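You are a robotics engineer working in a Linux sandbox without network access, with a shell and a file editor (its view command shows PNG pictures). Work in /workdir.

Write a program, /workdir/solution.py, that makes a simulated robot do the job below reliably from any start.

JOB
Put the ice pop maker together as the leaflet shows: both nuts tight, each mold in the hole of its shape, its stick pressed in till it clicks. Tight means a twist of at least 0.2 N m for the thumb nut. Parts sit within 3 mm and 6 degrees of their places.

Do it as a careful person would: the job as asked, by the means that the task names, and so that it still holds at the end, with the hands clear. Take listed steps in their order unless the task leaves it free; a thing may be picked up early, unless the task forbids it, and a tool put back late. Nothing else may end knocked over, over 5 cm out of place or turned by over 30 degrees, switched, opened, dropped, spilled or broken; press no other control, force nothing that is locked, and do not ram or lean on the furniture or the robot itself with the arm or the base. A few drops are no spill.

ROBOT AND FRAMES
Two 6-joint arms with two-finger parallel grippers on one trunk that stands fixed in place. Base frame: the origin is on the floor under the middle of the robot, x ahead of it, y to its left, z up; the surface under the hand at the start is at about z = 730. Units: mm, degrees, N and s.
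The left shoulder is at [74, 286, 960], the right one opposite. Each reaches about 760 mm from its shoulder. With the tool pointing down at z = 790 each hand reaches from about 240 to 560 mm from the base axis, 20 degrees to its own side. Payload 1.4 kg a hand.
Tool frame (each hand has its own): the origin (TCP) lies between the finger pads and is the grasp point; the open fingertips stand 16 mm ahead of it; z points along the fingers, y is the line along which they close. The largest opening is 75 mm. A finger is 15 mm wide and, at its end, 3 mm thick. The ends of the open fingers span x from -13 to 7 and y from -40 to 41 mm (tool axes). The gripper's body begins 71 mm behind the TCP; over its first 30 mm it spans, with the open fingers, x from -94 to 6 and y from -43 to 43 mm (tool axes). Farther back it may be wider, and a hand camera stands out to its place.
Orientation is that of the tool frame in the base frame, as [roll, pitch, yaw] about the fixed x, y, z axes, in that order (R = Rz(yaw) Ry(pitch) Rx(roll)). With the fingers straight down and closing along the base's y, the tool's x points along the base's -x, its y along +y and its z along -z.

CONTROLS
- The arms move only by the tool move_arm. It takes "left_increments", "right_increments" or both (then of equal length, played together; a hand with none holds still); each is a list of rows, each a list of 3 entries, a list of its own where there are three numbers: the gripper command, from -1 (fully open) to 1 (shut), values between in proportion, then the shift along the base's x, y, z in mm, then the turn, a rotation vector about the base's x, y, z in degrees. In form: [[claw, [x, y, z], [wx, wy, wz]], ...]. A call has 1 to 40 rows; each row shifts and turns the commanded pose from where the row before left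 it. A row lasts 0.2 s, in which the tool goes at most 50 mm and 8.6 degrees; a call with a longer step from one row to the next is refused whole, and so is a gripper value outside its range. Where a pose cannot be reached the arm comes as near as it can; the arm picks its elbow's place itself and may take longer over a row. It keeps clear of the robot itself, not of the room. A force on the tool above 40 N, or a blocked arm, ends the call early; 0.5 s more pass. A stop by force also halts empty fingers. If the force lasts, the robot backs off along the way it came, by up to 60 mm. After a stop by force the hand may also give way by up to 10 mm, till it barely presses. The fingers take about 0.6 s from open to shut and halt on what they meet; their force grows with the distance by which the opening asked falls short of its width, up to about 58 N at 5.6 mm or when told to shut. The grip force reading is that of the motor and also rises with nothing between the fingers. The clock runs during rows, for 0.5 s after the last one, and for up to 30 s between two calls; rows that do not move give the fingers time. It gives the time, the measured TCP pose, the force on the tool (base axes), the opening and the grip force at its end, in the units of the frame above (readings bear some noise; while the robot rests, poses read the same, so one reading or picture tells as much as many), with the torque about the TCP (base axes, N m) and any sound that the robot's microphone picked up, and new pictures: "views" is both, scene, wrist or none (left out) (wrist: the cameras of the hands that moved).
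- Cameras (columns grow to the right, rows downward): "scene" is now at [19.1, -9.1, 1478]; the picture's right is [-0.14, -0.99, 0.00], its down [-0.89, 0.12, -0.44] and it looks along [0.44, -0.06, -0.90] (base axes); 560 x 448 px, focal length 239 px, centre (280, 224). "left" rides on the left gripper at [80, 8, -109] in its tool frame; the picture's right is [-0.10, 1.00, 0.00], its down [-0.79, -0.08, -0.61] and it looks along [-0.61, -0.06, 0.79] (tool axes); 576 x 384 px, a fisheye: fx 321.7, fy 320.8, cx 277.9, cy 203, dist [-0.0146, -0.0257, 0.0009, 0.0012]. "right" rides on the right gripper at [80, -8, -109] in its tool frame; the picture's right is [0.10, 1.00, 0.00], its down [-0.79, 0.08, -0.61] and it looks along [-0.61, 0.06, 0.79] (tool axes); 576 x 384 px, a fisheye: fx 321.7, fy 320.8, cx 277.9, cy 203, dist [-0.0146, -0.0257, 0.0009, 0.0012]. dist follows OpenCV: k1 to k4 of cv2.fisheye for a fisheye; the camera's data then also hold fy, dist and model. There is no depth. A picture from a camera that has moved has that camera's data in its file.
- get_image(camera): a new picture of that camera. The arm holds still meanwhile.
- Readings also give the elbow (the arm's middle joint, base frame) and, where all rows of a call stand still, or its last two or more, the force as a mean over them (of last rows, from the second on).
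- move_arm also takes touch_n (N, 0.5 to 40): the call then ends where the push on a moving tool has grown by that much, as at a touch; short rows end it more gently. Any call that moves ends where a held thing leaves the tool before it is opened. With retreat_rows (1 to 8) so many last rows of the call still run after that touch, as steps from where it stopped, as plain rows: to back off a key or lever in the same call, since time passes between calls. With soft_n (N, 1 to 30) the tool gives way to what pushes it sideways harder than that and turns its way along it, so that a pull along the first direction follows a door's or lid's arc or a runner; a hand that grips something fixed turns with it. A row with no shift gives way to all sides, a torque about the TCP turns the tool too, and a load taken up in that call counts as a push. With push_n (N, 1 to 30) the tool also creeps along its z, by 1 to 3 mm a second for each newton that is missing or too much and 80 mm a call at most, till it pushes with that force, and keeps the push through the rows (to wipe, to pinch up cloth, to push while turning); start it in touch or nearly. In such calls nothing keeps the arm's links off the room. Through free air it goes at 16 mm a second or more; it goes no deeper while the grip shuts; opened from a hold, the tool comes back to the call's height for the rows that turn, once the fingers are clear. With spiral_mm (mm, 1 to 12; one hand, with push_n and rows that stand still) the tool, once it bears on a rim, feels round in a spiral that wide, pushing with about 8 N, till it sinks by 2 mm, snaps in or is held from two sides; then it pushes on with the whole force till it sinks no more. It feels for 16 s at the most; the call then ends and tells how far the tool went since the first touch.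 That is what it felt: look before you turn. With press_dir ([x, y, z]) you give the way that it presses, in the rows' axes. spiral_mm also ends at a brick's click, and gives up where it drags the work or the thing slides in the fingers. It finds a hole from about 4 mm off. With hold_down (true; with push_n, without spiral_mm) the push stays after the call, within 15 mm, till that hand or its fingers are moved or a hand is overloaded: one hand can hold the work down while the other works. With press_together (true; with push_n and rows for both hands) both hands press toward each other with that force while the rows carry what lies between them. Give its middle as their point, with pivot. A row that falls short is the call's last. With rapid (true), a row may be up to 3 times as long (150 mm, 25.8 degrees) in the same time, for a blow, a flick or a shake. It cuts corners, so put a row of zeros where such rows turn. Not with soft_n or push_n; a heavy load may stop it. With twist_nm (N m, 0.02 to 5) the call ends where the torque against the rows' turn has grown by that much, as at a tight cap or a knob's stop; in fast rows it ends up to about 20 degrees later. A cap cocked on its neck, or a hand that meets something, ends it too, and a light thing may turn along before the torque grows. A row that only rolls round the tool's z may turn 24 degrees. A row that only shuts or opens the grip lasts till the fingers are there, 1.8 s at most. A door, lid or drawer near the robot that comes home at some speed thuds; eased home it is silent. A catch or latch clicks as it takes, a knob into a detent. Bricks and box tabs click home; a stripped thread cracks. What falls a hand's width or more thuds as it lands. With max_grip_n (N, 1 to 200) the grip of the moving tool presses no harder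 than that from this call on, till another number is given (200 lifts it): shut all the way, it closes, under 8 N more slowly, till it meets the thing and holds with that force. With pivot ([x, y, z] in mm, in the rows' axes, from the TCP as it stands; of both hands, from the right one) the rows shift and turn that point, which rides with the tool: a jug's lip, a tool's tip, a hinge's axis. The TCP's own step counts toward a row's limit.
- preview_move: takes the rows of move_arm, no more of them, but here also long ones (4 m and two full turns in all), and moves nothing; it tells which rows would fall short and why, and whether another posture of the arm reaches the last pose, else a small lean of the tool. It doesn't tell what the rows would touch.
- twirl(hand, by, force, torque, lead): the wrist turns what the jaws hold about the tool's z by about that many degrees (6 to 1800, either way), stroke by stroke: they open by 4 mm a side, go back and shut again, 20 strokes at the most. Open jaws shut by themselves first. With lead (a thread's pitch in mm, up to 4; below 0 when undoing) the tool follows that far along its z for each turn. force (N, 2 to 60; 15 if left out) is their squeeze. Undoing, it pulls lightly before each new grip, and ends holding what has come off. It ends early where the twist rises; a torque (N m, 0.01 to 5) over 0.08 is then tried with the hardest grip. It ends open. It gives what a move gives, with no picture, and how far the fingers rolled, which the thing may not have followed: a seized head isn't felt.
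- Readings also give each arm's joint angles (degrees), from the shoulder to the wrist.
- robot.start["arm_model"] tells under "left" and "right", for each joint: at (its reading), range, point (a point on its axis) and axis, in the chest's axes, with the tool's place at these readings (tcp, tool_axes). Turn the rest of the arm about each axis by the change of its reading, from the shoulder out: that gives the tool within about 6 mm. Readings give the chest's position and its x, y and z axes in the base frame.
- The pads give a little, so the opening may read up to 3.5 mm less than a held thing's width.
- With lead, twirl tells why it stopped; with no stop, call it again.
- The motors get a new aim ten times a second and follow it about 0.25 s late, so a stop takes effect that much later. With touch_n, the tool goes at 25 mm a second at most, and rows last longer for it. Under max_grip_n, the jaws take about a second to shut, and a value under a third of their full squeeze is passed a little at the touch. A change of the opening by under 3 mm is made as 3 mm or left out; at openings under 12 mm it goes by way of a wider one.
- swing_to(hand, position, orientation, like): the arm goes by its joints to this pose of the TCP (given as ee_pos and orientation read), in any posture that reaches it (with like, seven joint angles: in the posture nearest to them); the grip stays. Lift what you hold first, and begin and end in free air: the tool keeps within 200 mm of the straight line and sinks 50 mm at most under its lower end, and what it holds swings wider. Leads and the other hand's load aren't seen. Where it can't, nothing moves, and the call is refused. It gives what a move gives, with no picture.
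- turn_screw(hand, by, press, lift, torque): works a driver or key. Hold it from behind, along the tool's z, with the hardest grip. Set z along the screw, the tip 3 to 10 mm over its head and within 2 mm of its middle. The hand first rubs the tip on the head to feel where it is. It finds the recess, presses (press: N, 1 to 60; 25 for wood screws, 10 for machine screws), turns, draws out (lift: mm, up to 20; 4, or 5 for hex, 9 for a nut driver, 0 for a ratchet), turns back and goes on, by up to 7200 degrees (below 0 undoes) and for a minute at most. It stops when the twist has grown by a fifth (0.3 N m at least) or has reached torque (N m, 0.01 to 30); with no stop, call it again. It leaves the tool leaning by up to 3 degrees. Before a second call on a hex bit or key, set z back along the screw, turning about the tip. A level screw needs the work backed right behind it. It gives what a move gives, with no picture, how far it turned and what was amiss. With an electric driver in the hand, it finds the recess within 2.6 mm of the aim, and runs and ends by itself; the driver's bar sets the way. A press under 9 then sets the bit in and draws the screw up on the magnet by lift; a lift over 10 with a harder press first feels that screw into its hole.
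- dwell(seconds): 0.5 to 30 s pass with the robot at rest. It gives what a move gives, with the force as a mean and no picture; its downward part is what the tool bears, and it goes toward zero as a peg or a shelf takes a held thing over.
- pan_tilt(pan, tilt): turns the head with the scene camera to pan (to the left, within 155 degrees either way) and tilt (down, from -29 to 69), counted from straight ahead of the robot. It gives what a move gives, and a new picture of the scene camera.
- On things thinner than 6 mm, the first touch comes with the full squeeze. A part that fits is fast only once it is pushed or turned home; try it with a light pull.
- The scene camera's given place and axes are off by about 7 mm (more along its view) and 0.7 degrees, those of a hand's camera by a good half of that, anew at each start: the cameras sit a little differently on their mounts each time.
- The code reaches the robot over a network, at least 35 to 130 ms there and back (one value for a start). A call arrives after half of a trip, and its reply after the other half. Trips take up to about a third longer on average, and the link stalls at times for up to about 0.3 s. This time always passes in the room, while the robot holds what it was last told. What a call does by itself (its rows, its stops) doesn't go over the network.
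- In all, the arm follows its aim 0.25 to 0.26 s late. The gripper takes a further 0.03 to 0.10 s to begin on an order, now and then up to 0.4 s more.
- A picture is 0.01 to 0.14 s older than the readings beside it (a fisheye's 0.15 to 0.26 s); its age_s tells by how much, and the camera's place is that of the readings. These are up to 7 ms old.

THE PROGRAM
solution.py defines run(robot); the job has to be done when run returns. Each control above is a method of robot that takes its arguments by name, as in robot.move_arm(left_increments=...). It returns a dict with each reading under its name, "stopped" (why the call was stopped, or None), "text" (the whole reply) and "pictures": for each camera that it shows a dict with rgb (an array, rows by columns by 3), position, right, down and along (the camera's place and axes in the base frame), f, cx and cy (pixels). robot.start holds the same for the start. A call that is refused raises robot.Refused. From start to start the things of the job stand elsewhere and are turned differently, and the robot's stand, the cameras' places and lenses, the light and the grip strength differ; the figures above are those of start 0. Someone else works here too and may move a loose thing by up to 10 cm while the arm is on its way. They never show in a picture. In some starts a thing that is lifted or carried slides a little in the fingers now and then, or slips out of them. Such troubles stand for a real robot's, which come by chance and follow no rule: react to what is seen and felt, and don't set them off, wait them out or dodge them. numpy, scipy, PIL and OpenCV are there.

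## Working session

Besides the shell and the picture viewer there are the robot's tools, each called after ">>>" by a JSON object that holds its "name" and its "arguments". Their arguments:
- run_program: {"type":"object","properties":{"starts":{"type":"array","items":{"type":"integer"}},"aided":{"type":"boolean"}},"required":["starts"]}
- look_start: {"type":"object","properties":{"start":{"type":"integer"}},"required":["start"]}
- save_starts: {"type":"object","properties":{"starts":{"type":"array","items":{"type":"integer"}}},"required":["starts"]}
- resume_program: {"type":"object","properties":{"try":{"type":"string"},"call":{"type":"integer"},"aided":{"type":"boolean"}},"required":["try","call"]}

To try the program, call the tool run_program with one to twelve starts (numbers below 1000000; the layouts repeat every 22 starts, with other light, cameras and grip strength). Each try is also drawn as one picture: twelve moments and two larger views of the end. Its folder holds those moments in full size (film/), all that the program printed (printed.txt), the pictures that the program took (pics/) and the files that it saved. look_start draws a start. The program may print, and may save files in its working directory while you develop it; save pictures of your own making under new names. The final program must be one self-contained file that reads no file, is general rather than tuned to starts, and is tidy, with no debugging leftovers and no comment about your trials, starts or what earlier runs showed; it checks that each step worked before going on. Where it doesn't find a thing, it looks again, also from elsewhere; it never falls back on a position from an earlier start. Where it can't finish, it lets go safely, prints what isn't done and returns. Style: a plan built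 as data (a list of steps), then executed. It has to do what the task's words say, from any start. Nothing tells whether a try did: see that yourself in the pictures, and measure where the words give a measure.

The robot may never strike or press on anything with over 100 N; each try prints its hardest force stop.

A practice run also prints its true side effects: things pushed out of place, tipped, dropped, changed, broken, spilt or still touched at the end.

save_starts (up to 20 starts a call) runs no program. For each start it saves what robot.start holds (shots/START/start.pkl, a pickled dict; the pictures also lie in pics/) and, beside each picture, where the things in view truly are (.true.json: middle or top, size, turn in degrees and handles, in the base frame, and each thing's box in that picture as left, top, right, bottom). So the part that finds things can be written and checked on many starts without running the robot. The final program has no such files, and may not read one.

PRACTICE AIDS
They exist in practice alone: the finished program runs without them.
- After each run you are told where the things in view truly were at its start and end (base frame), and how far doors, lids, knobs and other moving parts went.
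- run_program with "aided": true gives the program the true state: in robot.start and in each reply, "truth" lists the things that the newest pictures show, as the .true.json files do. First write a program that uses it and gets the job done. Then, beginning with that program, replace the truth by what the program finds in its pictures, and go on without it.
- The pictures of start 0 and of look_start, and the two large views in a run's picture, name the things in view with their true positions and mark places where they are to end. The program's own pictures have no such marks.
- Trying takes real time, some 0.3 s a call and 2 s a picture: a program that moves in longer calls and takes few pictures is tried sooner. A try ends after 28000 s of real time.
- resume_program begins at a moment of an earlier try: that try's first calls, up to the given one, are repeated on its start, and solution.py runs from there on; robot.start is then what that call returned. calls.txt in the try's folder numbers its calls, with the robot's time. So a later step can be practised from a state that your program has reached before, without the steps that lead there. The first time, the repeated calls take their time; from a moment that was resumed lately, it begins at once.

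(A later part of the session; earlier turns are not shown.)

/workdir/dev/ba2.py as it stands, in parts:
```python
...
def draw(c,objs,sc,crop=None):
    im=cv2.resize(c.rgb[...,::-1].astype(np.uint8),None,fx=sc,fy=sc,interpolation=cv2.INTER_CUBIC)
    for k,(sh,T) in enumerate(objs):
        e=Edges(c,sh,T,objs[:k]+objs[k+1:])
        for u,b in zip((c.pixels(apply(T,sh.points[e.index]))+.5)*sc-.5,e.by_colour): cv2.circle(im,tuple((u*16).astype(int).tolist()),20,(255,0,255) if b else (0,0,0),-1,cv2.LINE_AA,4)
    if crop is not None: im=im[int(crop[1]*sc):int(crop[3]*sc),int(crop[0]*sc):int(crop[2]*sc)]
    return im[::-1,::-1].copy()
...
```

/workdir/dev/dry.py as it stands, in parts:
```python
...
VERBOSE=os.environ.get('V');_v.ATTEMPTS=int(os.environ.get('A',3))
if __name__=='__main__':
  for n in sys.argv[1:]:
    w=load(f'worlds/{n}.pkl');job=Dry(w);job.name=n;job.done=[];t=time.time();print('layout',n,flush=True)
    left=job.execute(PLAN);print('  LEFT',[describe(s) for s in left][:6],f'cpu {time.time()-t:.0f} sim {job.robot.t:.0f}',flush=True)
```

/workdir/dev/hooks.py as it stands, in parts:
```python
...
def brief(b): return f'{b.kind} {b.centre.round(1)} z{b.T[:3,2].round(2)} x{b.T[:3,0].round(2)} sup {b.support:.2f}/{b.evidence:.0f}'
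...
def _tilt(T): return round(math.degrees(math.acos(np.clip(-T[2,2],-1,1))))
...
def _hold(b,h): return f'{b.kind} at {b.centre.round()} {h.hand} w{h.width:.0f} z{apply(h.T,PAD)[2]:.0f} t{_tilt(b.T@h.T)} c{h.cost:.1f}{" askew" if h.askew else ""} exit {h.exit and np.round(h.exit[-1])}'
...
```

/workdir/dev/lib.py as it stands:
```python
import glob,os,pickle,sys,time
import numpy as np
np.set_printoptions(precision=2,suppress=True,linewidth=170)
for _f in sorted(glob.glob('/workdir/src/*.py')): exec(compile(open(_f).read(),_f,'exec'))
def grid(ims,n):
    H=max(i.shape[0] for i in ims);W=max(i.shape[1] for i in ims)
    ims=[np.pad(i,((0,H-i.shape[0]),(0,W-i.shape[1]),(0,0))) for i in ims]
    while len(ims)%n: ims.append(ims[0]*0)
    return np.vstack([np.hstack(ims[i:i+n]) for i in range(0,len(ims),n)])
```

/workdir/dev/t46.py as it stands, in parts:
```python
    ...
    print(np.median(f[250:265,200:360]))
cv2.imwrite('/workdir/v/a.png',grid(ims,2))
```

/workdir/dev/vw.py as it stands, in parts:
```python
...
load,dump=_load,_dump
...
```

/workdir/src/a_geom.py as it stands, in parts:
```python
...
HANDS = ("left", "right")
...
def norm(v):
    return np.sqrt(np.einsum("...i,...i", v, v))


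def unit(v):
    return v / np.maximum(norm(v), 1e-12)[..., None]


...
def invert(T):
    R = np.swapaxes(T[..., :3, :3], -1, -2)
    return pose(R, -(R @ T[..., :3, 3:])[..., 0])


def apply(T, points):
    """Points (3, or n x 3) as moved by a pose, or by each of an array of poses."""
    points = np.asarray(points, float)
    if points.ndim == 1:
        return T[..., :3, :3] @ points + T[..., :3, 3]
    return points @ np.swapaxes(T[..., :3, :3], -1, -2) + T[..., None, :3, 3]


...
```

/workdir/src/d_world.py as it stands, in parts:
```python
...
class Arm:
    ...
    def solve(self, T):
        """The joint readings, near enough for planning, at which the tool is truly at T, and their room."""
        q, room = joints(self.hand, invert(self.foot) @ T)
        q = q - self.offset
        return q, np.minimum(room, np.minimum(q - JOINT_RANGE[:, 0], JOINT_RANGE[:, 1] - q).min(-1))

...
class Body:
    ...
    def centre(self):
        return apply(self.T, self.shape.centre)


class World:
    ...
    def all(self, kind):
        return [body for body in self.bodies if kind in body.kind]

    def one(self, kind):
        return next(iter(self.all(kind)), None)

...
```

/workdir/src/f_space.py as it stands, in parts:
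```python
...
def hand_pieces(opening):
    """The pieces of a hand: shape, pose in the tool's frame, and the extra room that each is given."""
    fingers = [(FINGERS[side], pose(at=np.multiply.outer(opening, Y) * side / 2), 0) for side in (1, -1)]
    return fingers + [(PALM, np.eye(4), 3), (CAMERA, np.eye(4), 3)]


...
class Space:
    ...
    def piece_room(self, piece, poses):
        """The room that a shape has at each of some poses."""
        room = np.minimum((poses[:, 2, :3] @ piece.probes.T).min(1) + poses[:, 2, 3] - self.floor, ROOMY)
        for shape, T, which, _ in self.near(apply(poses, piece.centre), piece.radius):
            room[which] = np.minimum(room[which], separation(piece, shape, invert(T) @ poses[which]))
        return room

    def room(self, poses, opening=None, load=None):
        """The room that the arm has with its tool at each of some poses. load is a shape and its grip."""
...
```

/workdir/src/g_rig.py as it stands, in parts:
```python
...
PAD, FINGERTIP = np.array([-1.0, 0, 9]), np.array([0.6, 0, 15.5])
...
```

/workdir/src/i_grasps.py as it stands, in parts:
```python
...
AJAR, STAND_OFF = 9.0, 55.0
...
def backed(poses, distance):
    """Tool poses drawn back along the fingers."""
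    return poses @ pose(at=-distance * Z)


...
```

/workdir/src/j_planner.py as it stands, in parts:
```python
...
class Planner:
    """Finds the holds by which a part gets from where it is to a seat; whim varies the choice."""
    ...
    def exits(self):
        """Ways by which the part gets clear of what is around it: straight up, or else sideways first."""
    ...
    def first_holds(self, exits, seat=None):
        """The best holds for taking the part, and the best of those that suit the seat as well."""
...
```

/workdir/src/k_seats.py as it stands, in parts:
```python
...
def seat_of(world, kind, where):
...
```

View /workdir/runs/028_start1/film.png

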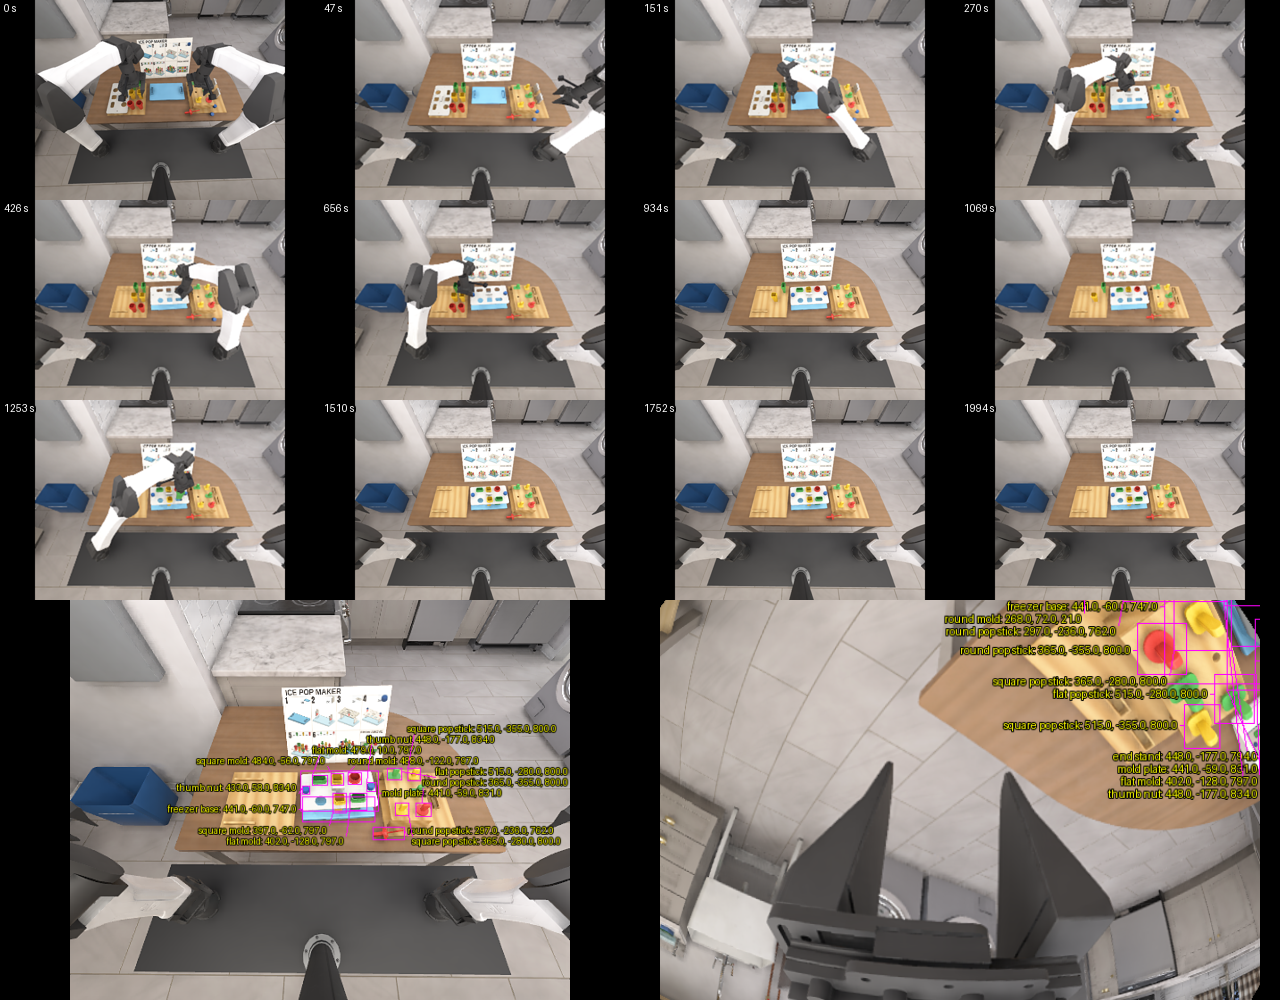

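```bash
cd /workdir; grep -l "left the tool" runs/*/out.txt runs/*/printed.txt 2>/dev/null; grep -h "left the tool" runs/*/out.txt | wc -l; grep -c "take ->" runs/*/out.txt | awk -F: '{s+=$2} END{print "takes",s}'; cat dev/vw.py; ls /tmp/fail*; cat dev/t53.py; cat dev/t52.py
```

```text
runs/028_start1/out.txt
1
takes 183
exec(open("/workdir/dev/lib.py").read())
import os
exec(compile(open('/workdir/dev/hooks.py').read(),'hooks','exec'))
load,dump=_load,_dump
def oldlog(run):
    L=pickle.load(open(f'/workdir/runs/{run}/log.pkl','rb'))
    for i in range(1,len(L)):
        for k,v in L[i-1][2].items():
            if k!='pictures': L[i][2].setdefault(k,v)
    return [l[2] for l in L]
def folder(run): return sorted(glob.glob(f'/workdir/runs/{run}'))[-1]
def log(run):
    f=open(folder(run)+'/log.pkl','rb');L={}
    while True:
        try: n,name,k,o=pickle.load(f)
        except Exception: return L
        L[n]=dict(o,name=name,args=k)
def decoded(p): return dict(p,rgb=cv2.imdecode(p['rgb'],1))
def seen(run,n,L=None,before=False):
    L=L or log(run);w=load(f'{folder(run)}/w/{n}_before.pkl')[0] if before else load(f'{folder(run)}/w/{n}.pkl')
    return w,[w.picture(h,decoded(p)) for h,p in L[n]['pictures'].items()]
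__all__=[k for k in globals() if k[:2]!='__']
/tmp/fail6_screw_left_nut.pkl
from vw import *
from vw import _hold
import vw
job=load(sys.argv[1]);w=job.world
nut=[b for b in w.all('nut') if not b.home][-1] if len(sys.argv)<3 else min(w.all('nut'),key=lambda b:norm(b.centre[:2]-eval(sys.argv[2])))
print(brief(nut))
for rng in ((-30,160),(-50,165),(-80,173)):
    JOINT_RANGE[1,0],JOINT_RANGE[2,1]=rng
    p=Planner(w,nut);ex=list(p.exits())[:1]
    hs=p.first_holds(ex)
    print(rng,len(hs))
    for h in sorted(hs,key=lambda h:h.cost)[:4]:
        T=nut.T@(h.askew[0] if h.askew else h.T);print('  ',_hold(nut,h),w.arms[h.hand].solve(T)[0].round())
    leg=Planner(w,nut).leg(seat_of(w,'nut','left'));print('  leg',leg and (leg.cost,leg.to))
# true position of the held part in the tool frame at each look: jumps show slides
from err import *
for run in sys.argv[1:]:
    L=log(run);prev=None;out=[]
    for n in L:
        f=f'{folder(run)}/w/{n}.pkl'
        if not os.path.exists(f): continue
        w=load(f);hs=[b for b in w.bodies if b.arm]
        if not hs: prev=None;continue
        b=hs[0];t=truth_of(L,n,b)
        if not t: continue
        offs=[]
        for o in w.bodies:
            if not o.arm and o.kind not in FIXTURES+('rack','board'):
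                u=truth_of(L,n,o)
                if u and o.support>.5 and o.evidence>20: offs.append(o.centre-u['centre'])
        if not offs: continue
        g=apply(invert(b.arm.T),np.array(t['centre'])+np.median(offs,0));e=apply(invert(b.arm.T),b.centre)
        key=(b.kind,b.arm.hand)
        if prev and prev[0]==key and norm(g-prev[1])>3.2: out.append(f'{n} {b.kind} true {(g-prev[1]).round(0)} est {(e-prev[2]).round(0)} sup {b.support:.2f}')
        prev=(key,g,e)
    print(run,len(out));print('\n'.join(out[:14]))
```

```bash
cd /workdir; cat src/d_world.py
```

```text
# ------------------------------------------------------------------ the estimate of arms and things

LEVEL = np.array([1, 1, 0, 0, 0, 1.0])
BALL = unit(block((-1, 0, 1), (-1, 0, 1), (-1, 0, 1))[np.arange(27) != 13])


def read_pose(reply, hand):
    R = Rotation.from_euler("xyz", reply[hand + "_orientation"], degrees=True).as_matrix()
    return pose(R, reply[hand + "_ee_pos"])


@functools.lru_cache(maxsize=None)
def clouds(shape):
    return [np.vstack([solid.corners, solid.skin(60)[0]]) for solid in shape.solids]


class Arm:
    """An arm's readings, and the errors that lie between them and the truth."""

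    FOOT, ZERO, MOUNT, FLEX, PLAY, DRIFT = (slice(6 * k, 6 * k + 6) for k in range(6))
    TYPICAL = np.r_[np.zeros(18), 0, 0.04, 0.03, 0.28, 0.35, 0, 0.135, 0.17, 0.17, 0.14, 0.18, 0.05, np.zeros(6)]
    SPREAD = np.r_[9, 9, 9, 0.7, 0.7, 0.7, 1, 1.2, 1.2, 3, 3, 3, 3, 3, 3, 0.4, 0.4, 0.4,
                   0, 0.015, 0.02, 0.12, 0.2, 0, 0.04, 0.08, 0.08, 0.06, 0.06, 0.04, 0.04, 0.03, 0.04, 0.07, 0.07, 0.07]
    BENDING = np.array([0.15, 0.15, 0.2, 0.35, 0.35, 0.35])
    MASSES = np.array([1.4, 1.0, 0.45, 0.4, 0.7])

    def __init__(self, hand, first, reply):
        self.hand, self.slot = hand, np.arange(first, first + 36)
        self.errors = self.TYPICAL.copy()
        self.q, self.slack = joints(hand, read_pose(reply, hand))[0], np.zeros(6)
        self.load, self.span = None, 0.0
        self.read(reply)

    def read(self, reply):
        """Takes a reply's readings; returns how far the joints went."""
        self.reading, self.opening = read_pose(reply, self.hand), reply[self.hand + "_gripper_width"]
        travel = joints(self.hand, self.reading)[0] - self.q
        self.q, self.slack = self.q + travel, np.clip(self.slack + travel / 0.135, -1, 1)
        return norm(travel)

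    def strains(self, q, slack):
        """The torque of gravity on each joint, and the side of its play at which the joint rests."""
        T, points, axes = links(self.hand, q)
        centres = np.vstack([(points[1:5] + points[2:]) / 2, apply(T, (-40, 0, -90))])
        weights = np.triu(np.tile(self.MASSES, (6, 1)), -1) * 9.81e-3
        arms = weights @ centres - weights.sum(1)[:, None] * points
        torques = axes[:, 1] * arms[:, 0] - axes[:, 0] * arms[:, 1]
        side = np.tanh(torques / 0.1)
        return torques, side - (1 - abs(side)) * slack

    def bias(self, q, slack):
        torques, side = self.strains(q, slack)
        e = self.errors
        return e[self.ZERO] + e[self.DRIFT] + e[self.FLEX] * torques + e[self.PLAY] * side

    @property
    def foot(self):
        return twist(self.errors[self.FOOT], ARM_FOOT[self.hand])

    def true(self, q, slack):
        return self.foot @ links(self.hand, q + self.bias(q, slack))[0]

    @property
    def T(self):
        return self.true(self.q, self.slack)

    def nearly(self, q):
        """The tool's true poses at some joint readings, near enough for planning."""
        return self.foot @ links(self.hand, q + self.offset)[0]

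    def balls(self, q):
        return apply(self.foot, arm_balls(self.hand, q + self.offset).reshape(-1, 3)).reshape(*q.shape[:-1], -1, 3)

    @property
    def offset(self):
        return self.bias(self.q, self.slack)

    def solve(self, T):
        """The joint readings, near enough for planning, at which the tool is truly at T, and their room."""
        q, room = joints(self.hand, invert(self.foot) @ T)
        q = q - self.offset
        return q, np.minimum(room, np.minimum(q - JOINT_RANGE[:, 0], JOINT_RANGE[:, 1] - q).min(-1))

    def reading_for(self, T):
        """What the arm will read when its tool has gone from here to the true pose T."""
        true = joints(self.hand, invert(self.foot) @ T)[0]
        way = true - self.q - self.bias(self.q, self.slack)
        slack = np.clip(self.slack + way / 0.06, -1, 1)
        return links(self.hand, true - self.bias(self.q + way, slack))[0]

    def jacobian(self, about):
        """How the errors shift and turn the tool, about a point."""
        _, points, axes = links(self.hand, self.q + self.errors[self.ZERO])
        each = np.c_[np.cross(axes, about - points) * RAD, axes].T
        torques, side = self.strains(self.q, self.slack)
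        return np.hstack([carried(ARM_FOOT[self.hand], about), each, np.zeros((6, 6)), each * torques, each * side, each])

    def fingers(self):
        return [(FINGERS[side], self.T @ pose(at=Y * side * self.opening / 2)) for side in (1, -1)]


class Body:
    """A thing at pose T. While a hand holds it, grip is its pose in the tool's frame.

    Evidence is how much of its edges the last pictures should show, support the share that they did show.
    Once it is built in, home names its place.
    """

    def __init__(self, kind, slot):
        self.kind, self.shape, self.slot = kind, SHAPES[kind], slot
        self.T, self.arm, self.grip = np.eye(4), None, None
        self.support = self.evidence = self.bore = 0.0
        self.doubted, self.clicked, self.home = False, False, None

    @property
    def centre(self):
        return apply(self.T, self.shape.centre)


class World:
    """Arms, scene camera and things, with the covariance of their errors (a Kalman filter)."""

    CAMERA = np.arange(72, 78)

    def __init__(self, reply):
        self.arms = {hand: Arm(hand, 36 * k, reply) for k, hand in enumerate(HANDS)}
        self.scene, self.bodies = np.zeros(6), []
        self.table, self.floor = np.array([[150.0, -700], [800, 700]]), TABLE
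        self.casts = {name: [] for name in ("scene", *HANDS)}
        self.P = np.diag(np.r_[Arm.SPREAD, Arm.SPREAD, 5, 5, 8, 0.7, 0.7, 0.7] ** 2)
        self.add("platform", np.eye(4), np.array([1, 1, 2, 0.1, 0.1, 0.1]))

    def read(self, reply):
        for arm in self.arms.values():
            kept, i = math.exp(-arm.read(reply) / 20), arm.slot[Arm.DRIFT]
            arm.errors[Arm.DRIFT] *= kept
            self.P[i] *= kept
            self.P[:, i] *= kept
            self.P[i, i] += (1 - kept ** 2) * Arm.SPREAD[Arm.DRIFT] ** 2
        self.refresh()

    def refresh(self):
        for body in self.bodies:
            if body.arm:
                body.T = body.arm.T @ body.grip

    def all(self, kind):
        return [body for body in self.bodies if kind in body.kind]

    def one(self, kind):
        return next(iter(self.all(kind)), None)

    def add(self, kind, T, spread):
        body = Body(kind, len(self.P) + np.arange(6))
        self.P = np.pad(self.P, (0, 6))
        self.bodies.append(body)
        self.put(body, T, spread)
        return body

    def remove(self, body):
        kept = np.setdiff1d(np.arange(len(self.P)), body.slot)
        self.P = self.P[np.ix_(kept, kept)]
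        self.bodies.remove(body)
        for other in self.bodies:
            other.slot = np.searchsorted(kept, other.slot)

    def put(self, body, T, spread, arm=None, axes=np.eye(3), about=None):
        """Starts a thing's estimate anew, at rest or in an arm's hand."""
        if body.arm and body.arm.load is body:
            body.arm.load = None
        body.T, body.arm = T, arm
        if arm:
            body.grip, arm.load, arm.span = invert(arm.T) @ T, body, arm.opening
        self.P[body.slot] = self.P[:, body.slot] = 0
        self.loosen([body], spread, axes, about)

    def pass_to(self, body, arm):
        """Notes that a thing rides with an arm from now on, or with none."""
        before = self.jacobian(body, body.centre)
        if body.arm and body.arm.load is body:
            body.arm.load = None
        body.arm = arm
        if arm:
            body.grip, arm.load, arm.span = invert(arm.T) @ body.T, body, arm.opening
        after, G = self.jacobian(body, body.centre), np.eye(len(self.P))
        G[body.slot] += np.linalg.solve(after[:, body.slot], before - after)
        self.P = G @ self.P @ G.T

    def tie(self, body, T, holder, spread, axes, about):
        """Takes in that an arm or a thing keeps a thing at T, give or take spread along and about some axes."""
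        H = self.jacobian(body, about)
        if isinstance(holder, Arm):
            H[:, holder.slot] -= holder.jacobian(about)
        else:
            H -= self.jacobian(holder, about)
        way = T @ invert(body.T)
        self.learn(in_axes(axes.T) @ H, in_axes(axes.T) @ np.r_[apply(way, about) - about, turn_of(way[:3, :3])], spread)

    def jolt(self, arm):
        """Allows that an arm bends under a load, or springs back from one."""
        i = arm.slot[Arm.DRIFT]
        self.P[i, i] += Arm.BENDING ** 2

    def loosen(self, bodies, spread, axes=np.eye(3), about=None):
        """Allows that things may have shifted and turned together by about that much."""
        G = np.zeros((len(self.P), 6))
        for body in bodies:
            lever = carried(bodies[0].centre if about is None else about, body.centre)
            G[body.slot] = in_axes(body.T[:3, :3].T) @ lever @ in_axes(axes) * spread
        self.P += G @ G.T

    def jacobian(self, body, about):
        """How the errors shift and turn a thing, about a point."""
        H = np.zeros((6, len(self.P)))
        H[:, body.slot] = carried(body.centre, about) @ in_axes(body.T[:3, :3])
        if body.arm:
            H[:, body.arm.slot] = body.arm.jacobian(about)
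        return H

    def camera_jacobian(self, picture, about, moving=True):
        H, arm = np.zeros((6, len(self.P))), self.arms.get(picture.name)
        if arm and moving:
            H[:, arm.slot] = arm.jacobian(about)
        slot = arm.slot[Arm.MOUNT] if arm else self.CAMERA
        H[:, slot] = carried(picture.T[:3, 3], about) @ in_axes(picture.T[:3, :3])
        return H

    def correct(self, change):
        for arm in self.arms.values():
            arm.errors += change[arm.slot]
        self.scene += change[self.CAMERA]
        for body in self.bodies:
            own = twist(change[body.slot], body.shape.centre)
            body.T = body.T @ own
            if body.arm:
                body.grip = body.grip @ own
        self.refresh()

    def learn(self, H, surprise, noise):
        """Takes in that H times the errors is known to be surprise, give or take noise."""
        gain = np.linalg.solve(H @ self.P @ H.T + np.diag(np.square(noise)), H @ self.P).T
        self.correct(gain @ surprise)
        self.P -= gain @ H @ self.P

    def picture(self, name, data):
        """A picture just taken, with the robot's own parts in it marked."""
        picture = Picture(name, data)
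        if name in self.arms:
            arm = self.arms[name]
            picture.q, picture.slack, picture.tool = arm.q, arm.slack, arm.T
            picture.mount = invert(arm.reading) @ picture.told
        self.aim(picture)
        self.mask(picture)
        self.balance(picture)
        return picture

    def balance(self, picture):
        """Takes a camera's colour cast out, going by the robot's own grey parts."""
        if picture.name in self.arms:
            patch = block((7,), np.linspace(8, 13, 5), np.linspace(-50, -28, 12))
            fingers = zip(self.arms[picture.name].fingers(), (1, -1))
            grey = np.vstack([apply(T, patch * (1, side, 1)) for (_, T), side in fingers])
        else:
            grey = block(np.linspace(60, 140, 8), np.linspace(-200, 200, 30), (859,))
        colours = sample(picture.rgb, picture.pixels(grey)[None])[0]
        self.casts[picture.name].append(np.median(colours / (colours.mean(1, keepdims=True) + 1e-3), 0))
        picture.rgb /= np.median(self.casts[picture.name], 0).clip(0.85, 1.15).astype(np.float32)

    def aim(self, picture):
        arm = self.arms.get(picture.name)
        if arm:
            picture.T = arm.true(picture.q, picture.slack) @ picture.mount @ twist(arm.errors[Arm.MOUNT])
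        else:
            picture.T = picture.told @ twist(self.scene)

    def mask(self, picture):
        picture.cover[:] = FAR
        for arm in self.arms.values():
            own = arm.hand == picture.name
            pieces = arm.fingers() + [(PALM, arm.T), (CAMERA, arm.T)][:1 if own else 2]
            picture.hide([apply(T, cloud) for shape, T in pieces for cloud in clouds(shape)], 2 if own else 3)
            if not own:
                picture.hide([centre + BALL * ARM_BALL for centre in arm.balls(arm.q)], 3)

    def sights(self, pictures, bodies, current, with_fingers):
        """For each thing in each picture: the thing, its edges, its pose, and how the errors move it there."""
        for picture in pictures:
            self.aim(picture)
            for body in bodies:
                others = [(other.shape, other.T) for other in self.bodies if other is not body]
                edges = Edges(picture, body.shape, body.T, others)
                if edges.weights.sum() > 4:
                    H = self.jacobian(body, body.centre)
                    yield body, edges, body.T, H - self.camera_jacobian(picture, body.centre) * current
            if with_fingers and picture.name in self.arms:
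                for shape, T in self.arms[picture.name].fingers():
                    bare = copy.copy(picture)
                    bare.cover = np.full_like(picture.cover, FAR)
                    edges = Edges(bare, shape, T, [])
                    edges.keep(edges.by_colour & (shape.points[edges.index, 2] > -25))
                    yield None, edges, T, -self.camera_jacobian(picture, apply(T, shape.centre), moving=False)

    def fit(self, pictures, bodies=None, current=True, with_fingers=False):
        """Refines the estimate by the edges in pictures; those that are not current leave the arms alone."""
        bodies = [body for body in self.bodies if body.kind != "leaflet"] if bodies is None else bodies
        total, limit, absent = np.zeros(len(self.P)), 40.0, []
        for body in bodies:
            body.support = body.evidence = 0.0
        for _ in range(6):
            sights = [sight for sight in self.sights(pictures, bodies, current, with_fingers) if sight[0] not in absent]
            if not sights:
                self.correct(-total)
                return
            H = np.vstack([np.vstack([sight[3], np.zeros(len(self.P))]) for sight in sights])
            own = [0.12] * 6 if current else [0.6, 0.6, 0.6, 0.3, 0.3, 0.3]
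            noise = np.ravel([own + [0.7 if body and body.arm else 0.2] for body, *_ in sights])
            S = H @ self.P @ H.T + np.diag(noise ** 2)
            blocks = [slice(7 * k, 7 * k + 7) for k in range(len(sights))]
            for (_, edges, T, _), k in zip(sights, blocks):
                edges.search(T, S[k, k], limit)
            pull, strength, supports = anneal([sight[1] for sight in sights], blocks, S, H @ total)
            change = self.P @ H.T @ pull - total
            self.correct(change)
            total += change
            moved = max(abs(sight[1].jacobian @ (H[k] @ change)).max() for sight, k in zip(sights, blocks))
            for body in set(sight[0] for sight in sights) - {None}:
                mine = np.array([each for sight, each in zip(sights, supports) if sight[0] is body])
                body.support, body.evidence = mine[:, 0].sum() / mine[:, 1].sum(), mine[:, 1].sum()
            unseen = [body for body in bodies if body not in absent and body.evidence and body.support < 0.3]
            if limit < 40:
                absent += unseen
            if moved < 1.5 and not unseen:
                break
            limit = float(np.clip(moved, 3, limit / 2))
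        self.P -= self.P @ H.T @ np.linalg.solve(np.eye(len(S)) + strength @ S, strength) @ H @ self.P
        self.P = (self.P + self.P.T) / 2
        for picture in pictures:
            self.aim(picture)

    def refit(self, pictures, body):
        """Seeks the edges of a thing at rest farther off, and takes what is found if it matches well."""
        part, start, least, P = body.kind in PARTS, body.T, body.evidence / 2, self.P.copy()
        best = max(body.support, 0.55), start, body.support, body.evidence, P
        for shift in [np.zeros(3)] if part else block((0, -35, 35), (0, -25, 25), (0,)):
            self.P = P.copy()
            self.put(body, shifted(start, shift), np.array([4, 4, 2, 4, 4, 6] if part else [12, 12, 0.5, 0.1, 0.1, 3]))
            self.fit(pictures, [body], current=False)
            if body.support > best[0] and body.evidence >= least:
                best = body.support, body.T, body.support, body.evidence, self.P
        _, body.T, body.support, body.evidence, self.P = best

    def built(self):
        return [body for body in self.bodies if body.home]

    def shake(self, amount=1.0):
        """Allows that the assembly has slid on the table, and rocked on its stands."""
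        base, built = self.one("base"), self.built()
        self.loosen([base] + built, amount * np.array([1, 1, 0.05, 0.02, 0.02, 0.5]))
        self.loosen(built, amount * np.array([0.4, 0.4, 0.15, 0.5, 0.2, 0.1]), base.T[:3, :3], base.centre)
        for body in built:
            self.loosen([body], np.full(6, 0.15 * math.sqrt(amount)))

    def visible(self, picture, points):
        eye = picture.T[:3, 3]
        distances, rays = norm(points - eye), unit(points - eye)
        seen = picture.shows(picture.pixels(points), distances)
        for body in self.bodies:
            seen &= depth_of(body.shape, body.T, eye, rays) > distances - 1.5
        return seen

    def coloured(self, picture, body):
        """The share of a thing's visible side that has its colour in a picture."""
        points = apply(body.T, body.shape.skin(120)[0])
        points = points[self.visible(picture, points)]
        if len(points) < 12:
            return 1.0
        least, drop = COLOURS[body.shape.colour][1:]
        values = feature(body.shape.colour, sample(picture.rgb, picture.pixels(points)[None]))
        return (values > least - drop / 3).mean()

    def watch(self, pictures):
        """Follows things that have shifted a little, and casts doubt on those that are gone."""
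        for _ in range(2):
            evidence = sum(body.evidence for body in self.built())
            if evidence > 60 and sum(body.support * body.evidence for body in self.built()) < 0.5 * evidence:
                self.shake(6)
                self.fit(pictures, [self.one("base")] + self.built())
        for body in self.bodies:
            part = body.kind in PARTS
            if body.kind in FIXTURES or body.evidence < (25 if part else 150) or body.support > 0.35:
                continue
            if not body.arm:
                self.refit(pictures, body)
            if part and body.support < 0.3 and (body.evidence > 45 or body.arm):
                body.doubted |= min(self.coloured(picture, body) for picture in pictures) < 0.6
            body.doubted |= body.support < 0.15 and not part

    def turn_up(self, pictures, nut):
        """Turns a nut's model over if the pictures show its bore on top; tells whether it did."""
        for picture in pictures:
            eye = apply(invert(nut.T), picture.T[:3, 3])
            under = eye[2] < NUT_TOP / 2
            height = 0 if under else NUT_TOP
            points = apply(nut.T, np.vstack([ring(2 * r, 2 * r, r, height) for r in (1, 3, 8)]))
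            pixels_a_mm = abs(eye[2] - height) / (eye @ eye) * picture.focal[0]
            if pixels_a_mm > 0.35 and self.visible(picture, points).all():
                middle, inner, outer = sample(picture.rgb, picture.pixels(points)[None])[0, :, 2].reshape(3, -1)
                dark = min(middle.min(), inner.min()) < 0.62 * np.median(outer)
                nut.bore += pixels_a_mm * (3 if dark else -1) * (1 if under else -1)
        if nut.bore < 0:
            self.put(nut, nut.T @ pose(rot(X, 180), NUT_TOP * Z), np.array([1, 1, 1, 2, 2, 2.0]))
            nut.bore *= -1
            return True
        return False


def anneal(all_edges, blocks, S, already):
    """Matches edges ever more strictly. S is the covariance of their shifts, already what was applied."""
    shift, strength, drive = np.zeros(len(S)), np.zeros_like(S), np.zeros(len(S))
    for share in np.linspace(0, 1, 9):
        supports = []
        for edges, k in zip(all_edges, blocks):
            J, spread = edges.jacobian, (0.55 * edges.reach) ** (1 - share) * 0.7 ** share
            found, weights = edges.match(J @ shift[k], spread)
            supports.append((weights.sum(), edges.weights.sum()))
            weights = weights * ramp(weights.sum() / edges.weights.sum(), 0.15, 0.5) / spread ** 2
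            strength[k, k] = J.T @ (J * weights[:, None])
            drive[k] = J.T @ (weights * found) + strength[k, k] @ already[k]
        pull = np.linalg.solve(np.eye(len(S)) + strength @ S, drive)
        shift = S @ pull - already
    return pull, strength, supports
```

```bash
cd /workdir/dev; cat lib.py; cat > draw.py <<'E'
# draw(things, eye, at, span): painter's rendering of (shape,T) pairs
from vw import *
COL=dict(red=(60,60,230),yellow=(40,220,240),green=(70,190,70),white=(235,235,235),sky=(240,200,140),wood=(130,190,225),blue=(220,90,30),dark=(80,80,80))
def render(things,way,at,span,size=480,up=Z):
    way=unit(np.array(way,float));right=unit(np.cross(way,up if abs(way[2])<.99 else X));down=np.cross(way,right)
    u=(np.arange(size)+.5)/size-.5
    O=at+span*(u[None,:,None]*right+u[:,None,None]*down)-way*900;O=O.reshape(-1,3)
    zb=np.full(len(O),np.inf);im=np.full((len(O),3),60.)
    for shape,T in things:
        o=apply(invert(T),O);d=T[:3,:3].T@way
        for s in shape.solids:
            c=s.centre-o;i=np.flatnonzero((c*c).sum(1)-(c@d)**2<s.radius**2)
            if not len(i): continue
            sl=s.normals@d;sl=np.where(abs(sl)<1e-9,1e-9,sl);cut=-(o[i]@s.normals.T+s.offsets)/sl
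            en=np.where(sl<0,cut,-np.inf);k=en.argmax(1);en=en.max(1);le=np.where(sl>0,cut,np.inf).min(1)
            h=(en<le)&(en<zb[i]);zb[i[h]]=en[h];n=s.normals[k[h]]@T[:3,:3].T
            im[i[h]]=np.array(COL[shape.colour])*(.55+.45*abs(n@unit(np.array([.3,.5,.8]))))[:,None]
    z=np.minimum(zb,2000).reshape(size,size).astype(np.float32);e=abs(cv2.Laplacian(z,cv2.CV_32F))>4
    im=im.reshape(size,size,3);im[e]*=.3
    return im.astype(np.uint8)
def things_of(w): return [(b.shape,b.T) for b in w.bodies]
def hand_things(T,op): return [(s,T@l) for s,l,_ in hand_pieces(op)]
def save(ims,cols=3,name='/workdir/v/a.png'):
    ims=ims+[ims[0]*0]*(-len(ims)%cols);cv2.imwrite(name,np.vstack([np.hstack(ims[i:i+cols]) for i in range(0,len(ims),cols)]))
if __name__=='__main__':
    ims=[]
    for n in sys.argv[1:]:
        w=load(f'worlds/{n}.pkl');im=render(things_of(w),-Z,w.one('rack').T[:3,3]+(-30,30,0),500);cv2.putText(im,n,(10,30),0,1,(255,255,255),2);ims.append(im)
    save(ims)
E
export OMP_NUM_THREADS=1 OPENBLAS_NUM_THREADS=1; python3 draw.py 6 14 16 17 21 11; for n in 6 14 16 17 21; do python3 - <<E
from vw import *
w=load('worlds/$n.pkl');print($n,'rack',w.one('rack').T[:3,3].round())
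for b in w.bodies:
    if b.kind=='nut' or 'stick' in b.kind and b.T[2,2]<.95: print('   ',b.kind,b.centre.round(),b.T[:3,2].round(2),b.T[:3,0].round(2))
E
done
```

```text
import glob,os,pickle,sys,time
import numpy as np
np.set_printoptions(precision=2,suppress=True,linewidth=170)
for _f in sorted(glob.glob('/workdir/src/*.py')): exec(compile(open(_f).read(),_f,'exec'))
def grid(ims,n):
    H=max(i.shape[0] for i in ims);W=max(i.shape[1] for i in ims)
    ims=[np.pad(i,((0,H-i.shape[0]),(0,W-i.shape[1]),(0,0))) for i in ims]
    while len(ims)%n: ims.append(ims[0]*0)
    return np.vstack([np.hstack(ims[i:i+n]) for i in range(0,len(ims),n)])
6 rack [ 438. -363.  730.]
    nut [ 359. -474.  748.] [ 0.02 -0.05  1.  ] [-0.99 -0.11  0.01]
    nut [ 315. -371.  748.] [0.04 0.03 1.  ] [ 0.16 -0.99  0.02]
    round stick [ 298. -273.  763.] [-0.45 -0.75 -0.48] [-0.25 -0.42  0.88]
14 rack [ 440. -270.  730.]
    nut [ 297. -347.  748.] [-0.    0.01  1.  ] [ 0.87 -0.49  0.01]
    nut [ 365. -320.  748.] [-0.01  0.02  1.  ] [0.99 0.14 0.01]
    round stick [ 300. -230.  762.] [ 0.17  0.94 -0.29] [0.01 0.29 0.96]
    round stick [ 434. -189.  764.] [ 0.48 -0.71 -0.51] [-0.2   0.48 -0.85]
    square stick [ 276. -116.  753.] [-0.79 -0.52 -0.33] [-0.55  0.84 -0.01]
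    flat stick [ 431. -310.  753.] [ 0.89 -0.44  0.08] [0.44 0.9  0.01]
16 rack [ 488. -472.  730.]
    nut [ 358. -552.  748.] [ 0.05 -0.    1.  ] [-0.82 -0.57  0.04]
    nut [ 417. -584.  748.] [ 0.01 -0.03  1.  ] [-0.99 -0.15  0.01]
    square stick [ 357. -390.  760.] [-0.38 -0.89 -0.25] [-0.11 -0.22  0.97]
    flat stick [ 310. -505.  747.] [-0.11 -0.97 -0.21] [ 0.99 -0.11  0.  ]
    square stick [ 556. -501.  760.] [ 0.75 -0.61 -0.26] [ 0.2  -0.17  0.97]
17 rack [ 341. -319.  730.]
    nut [ 186. -392.  745.] [-0.35 -0.08  0.93] [-0.23  0.97 -0.01]
    nut [ 256. -416.  748.] [-0.03 -0.04  1.  ] [-0.57  0.82  0.02]
    round stick [ 205. -284.  763.] [ 0.22  0.93 -0.29] [0.1  0.27 0.96]
    square stick [ 409. -346.  760.] [ 0.79 -0.56 -0.25] [ 0.2  -0.14  0.97]
    square stick [ 199. -208.  762.] [-0.78 -0.43 -0.45] [-0.39 -0.23  0.89]
21 rack [ 381. -427.  730.]
    nut [ 277. -504.  747.] [-0.01 -0.05  1.  ] [-1.   -0.   -0.01]
    nut [ 223. -309.  746.] [-0.98  0.19  0.  ] [-0.06 -0.29 -0.95]
    round stick [ 245. -432.  763.] [-0.73  0.49 -0.48] [-0.39  0.28  0.88]
    flat stick [ 373. -454.  755.] [ 0.94 -0.25 -0.22] [0.25 0.97 0.01]
```

View /workdir/v/a.png

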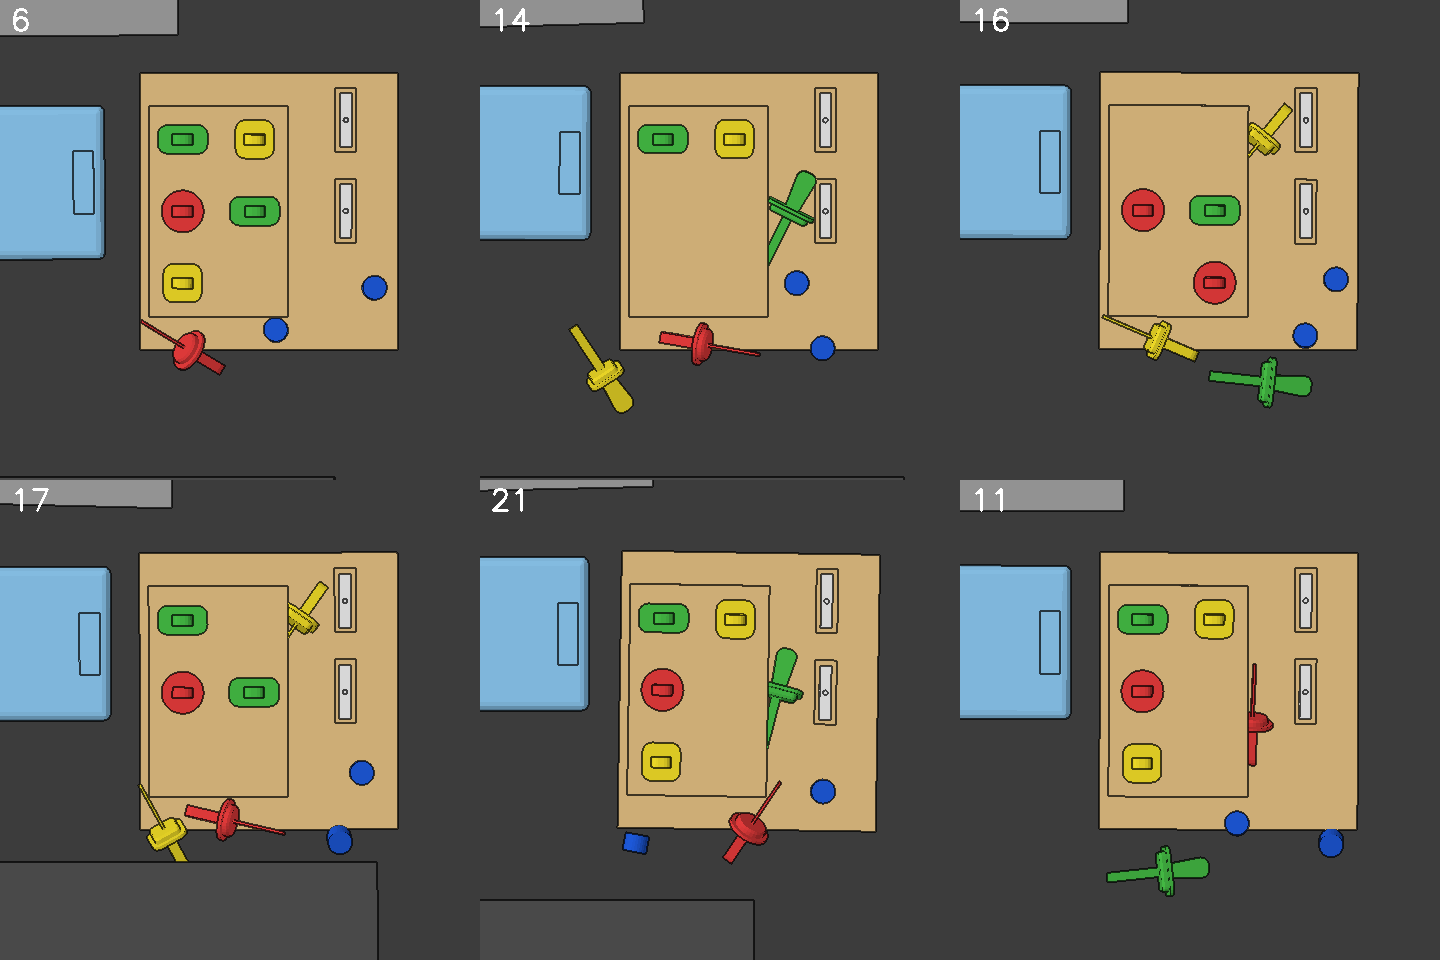

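```bash
cd /workdir/dev; export OMP_NUM_THREADS=1 OPENBLAS_NUM_THREADS=1; (DUMP=1 A=1 python3 dry.py 14 16 > /tmp/d1.txt 2>&1 &); DUMP=1 A=1 timeout 550 python3 dry.py 17 21; cat /tmp/d1.txt; ls /tmp/fail*
```

```text
layout 17
  plug near square stick:  (24s) | ['no way is found to bring the square stick to its place']
  LEFT ['plug near square stick', 'inspect'] cpu 229 sim 719
layout 21
  screw left nut:  | ['no way is found to bring the nut to its place']
  LEFT ['screw left nut', 'place far round mold', 'place far square mold', 'place far flat mold', 'place near round mold', 'place near square mold'] cpu 38 sim 155
layout 14
  plug near round stick:  | ['no way is found to bring the round stick to its place']
  plug near flat stick: rw21t10c7.5A >flat t75 Prt20 | 
  LEFT ['plug near round stick', 'inspect'] cpu 98 sim 747
layout 16
  plug near square stick: rw10t87c11.2A over lw11t79c1.3 >squa t45 Prt20 | 
  LEFT [] cpu 88 sim 850
/tmp/fail14_plug_near_round_stick.pkl
/tmp/fail17_plug_near_square_stick.pkl
/tmp/fail21_screw_left_nut.pkl
/tmp/fail6_screw_left_nut.pkl
```

```bash
cd /workdir/dev; export OMP_NUM_THREADS=1 OPENBLAS_NUM_THREADS=1; cat > t60.py <<'E'
from draw import *
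from vw import _hold
def why(w,b,seat):
    p=Planner(w,b);ex=list(p.exits());print(brief(b),'exits',[(round(c,1),np.round(e[-1])) for c,e in ex])
    ev=p.every
    for hand in HANDS:
        sp=p.spaces[hand];P=b.T@ev.poses
        sl=np.min([sp.arm.solve(backed(P,d))[1] for d in (0,STAND_OFF)],0)
        i=np.flatnonzero(sl>4)
        if not len(i): print(' ',hand,'no reach');continue
        rm=np.min([sp.room(backed(P[i],d),ev.widths[i]+AJAR) for d in (0,15,32,55)],0)
        k=i[np.argsort(-rm)[:4]]
        print(' ',hand,'reach',len(i),'of',len(P),'best rooms',np.sort(-rm)[:4]*-1,[(ev.widths[j],round(apply(ev.poses[j],PAD)[2]),vw._tilt(P[j])) for j in k])
    if ex:
        hs=p.first_holds(ex,seat);print('  holds',len(hs))
        for h in sorted(hs,key=lambda h:h.cost)[:4]: print('    ',_hold(b,h))
import vw
if __name__=='__main__':
  for f,kind,where in (('6_screw_left_nut','nut','left'),('21_screw_left_nut','nut','left'),('14_plug_near_round_stick','round stick','near'),('17_plug_near_square_stick','square stick','near')):
    w=load(f'/tmp/fail{f}.pkl');print(f)
    for b in w.all(kind):
        if not b.home: why(w,b,seat_of(w,kind,where))
E
python3 t60.py
```

```text
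6_screw_left_nut
nut [ 314.8 -370.8  747.9] z[0.04 0.03 1.  ] x[ 0.16 -0.99  0.02] sup 0.83/85 exits [(0.0, array([ 0.,  0., 75.]))]
  left reach 12 of 864 best rooms [-46.74 -49.62 -49.74 -52.62] [(np.float64(25.0), 14, 75), (np.float64(25.0), 14, 76), (np.float64(25.0), 11, 75), (np.float64(25.0), 11, 76)]
  right reach 174 of 864 best rooms [-2.03 -2.13 -2.21 -2.74] [(np.float64(25.0), 7, 12), (np.float64(25.0), 11, 12), (np.float64(25.0), 14, 12), (np.float64(25.0), 7, 42)]
  holds 0
21_screw_left_nut
nut [ 222.7 -309.   745.5] z[-0.98  0.19  0.  ] x[-0.06 -0.29 -0.95] sup 0.78/107 exits [(0.0, array([ 0.,  0., 25.])), (np.float64(0.7), array([ 0., 15., 53.])), (np.float64(0.7), array([-11.,  11.,  53.])), (np.float64(0.7), array([-15.,   0.,  53.])), (np.float64(0.7), array([-11., -11.,  53.]))]
  left reach 95 of 864 best rooms [-31.61 -31.63 -31.65 -34.35] [(np.float64(25.0), 7, 78), (np.float64(25.0), 11, 78), (np.float64(25.0), 14, 78), (np.float64(25.0), 11, 47)]
  right reach 185 of 864 best rooms [-15.03 -15.04 -15.04 -15.32] [(np.float64(25.0), 7, 13), (np.float64(25.0), 11, 13), (np.float64(25.0), 14, 13), (np.float64(25.0), 11, 51)]
  holds 0
14_plug_near_round_stick
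round stick [ 434.1 -189.4  764.3] z[ 0.48 -0.71 -0.51] x[-0.2   0.48 -0.85] sup 0.68/49 exits []
  left reach 68 of 395 best rooms [-2.02 -2.11 -3.34 -4.96] [(np.float64(3.0), 24, 29), (np.float64(3.0), 8, 29), (np.float64(3.0), 40, 29), (np.float64(3.0), 8, 44)]
  right reach 73 of 395 best rooms [-1.27 -1.78 -2.01 -2.02] [(np.float64(3.0), 8, 5), (np.float64(3.0), 8, 5), (np.float64(3.0), 8, 15), (np.float64(3.0), 24, 29)]
17_plug_near_square_stick
square stick [ 199.4 -208.4  762.2] z[-0.78 -0.43 -0.45] x[-0.39 -0.23  0.89] sup 0.74/257 exits [(np.float64(1.1), array([15., 26., 53.]))]
  left reach 17 of 395 best rooms [ -8.35 -20.01 -20.54 -20.65] [(np.float64(40.0), 64, 18), (np.float64(40.0), 64, 71), (np.float64(40.0), 64, 76), (np.float64(10.0), 40, 71)]
  right reach 31 of 395 best rooms [-2.41 -3.27 -3.38 -3.72] [(np.float64(3.0), 40, 3), (np.float64(3.0), 40, 18), (np.float64(3.0), 24, 3), (np.float64(3.0), 8, 12)]
  holds 0
```

```bash
cd /workdir/dev; export OMP_NUM_THREADS=1 OPENBLAS_NUM_THREADS=1; cat > t61.py <<'E'
from draw import *
ims=[]
for f,kind,hand in (('6_screw_left_nut','nut','right'),('21_screw_left_nut','nut','right'),('14_plug_near_round_stick','round stick','left'),('17_plug_near_square_stick','square stick','right')):
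    w=load(f'/tmp/fail{f}.pkl')
    b=[b for b in w.all(kind) if not b.home][0]
    if f[:2]=='14': w=load('worlds/14.pkl');b=min(w.all(kind),key=lambda o:norm(o.centre-b.centre))
    p=Planner(w,b);ev=p.every;sp=p.spaces[hand];P=b.T@ev.poses
    i=np.flatnonzero(np.min([sp.arm.solve(backed(P,d))[1] for d in (0,STAND_OFF)],0)>4)
    rm=np.min([sp.room(backed(P[i],d),ev.widths[i]+AJAR) for d in (0,15,32,55)],0);j=i[rm.argmax()]
    th=things_of(w)+hand_things(P[j],ev.widths[j]+AJAR)
    print(f,sp.arm.solve(P[j])[0].round(),[[round(sp.piece_room(s,(backed(P[j],d)@l)[None])[0],1) for s,l,_ in hand_pieces(ev.widths[j]+AJAR)] for d in (0,30,55)])
    ims+=[render(th,(0,1,-.05) if f[:2]!='14' else (-.3,-1,-.4),b.centre+70*Z,340,400)]
    ims+=[render(th,(.5,.3,-1) if f[:2]!='14' else (0,-1,-.1),b.centre+30*Z,340,400)]
save(ims,4)
E
python3 t61.py
```

```text
6_screw_left_nut [-34.  22. 145.  11.  78. 108.] [[np.float64(-2.0), np.float64(0.8), np.float64(11.3), np.float64(22.7)], [np.float64(1.0), np.float64(21.4), np.float64(25.3), np.float64(30.0)], [np.float64(5.6), np.float64(21.5), np.float64(25.3), np.float64(30.0)]]
21_screw_left_nut [-15.  16. 149.  19.  75.  -6.] [[np.float64(-5.3), np.float64(-4.5), np.float64(-11.4), np.float64(-12.0)], [np.float64(-2.2), np.float64(7.2), np.float64(-10.9), np.float64(17.2)], [np.float64(3.3), np.float64(19.5), np.float64(14.1), np.float64(30.0)]]
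14_plug_near_round_stick [ 39.  61.  89. -20.  61.  76.] [[np.float64(10.4), np.float64(-0.4), np.float64(7.9), np.float64(30.0)], [np.float64(8.4), np.float64(-1.5), np.float64(25.5), np.float64(30.0)], [np.float64(14.0), np.float64(13.7), np.float64(30.0), np.float64(30.0)]]
17_plug_near_square_stick [ 33.  13. 144.  24.  89.   3.] [[np.float64(6.4), np.float64(-2.4), np.float64(21.0), np.float64(20.9)], [np.float64(8.8), np.float64(3.2), np.float64(21.0), np.float64(30.0)], [np.float64(17.4), np.float64(15.5), np.float64(30.0), np.float64(30.0)]]
```

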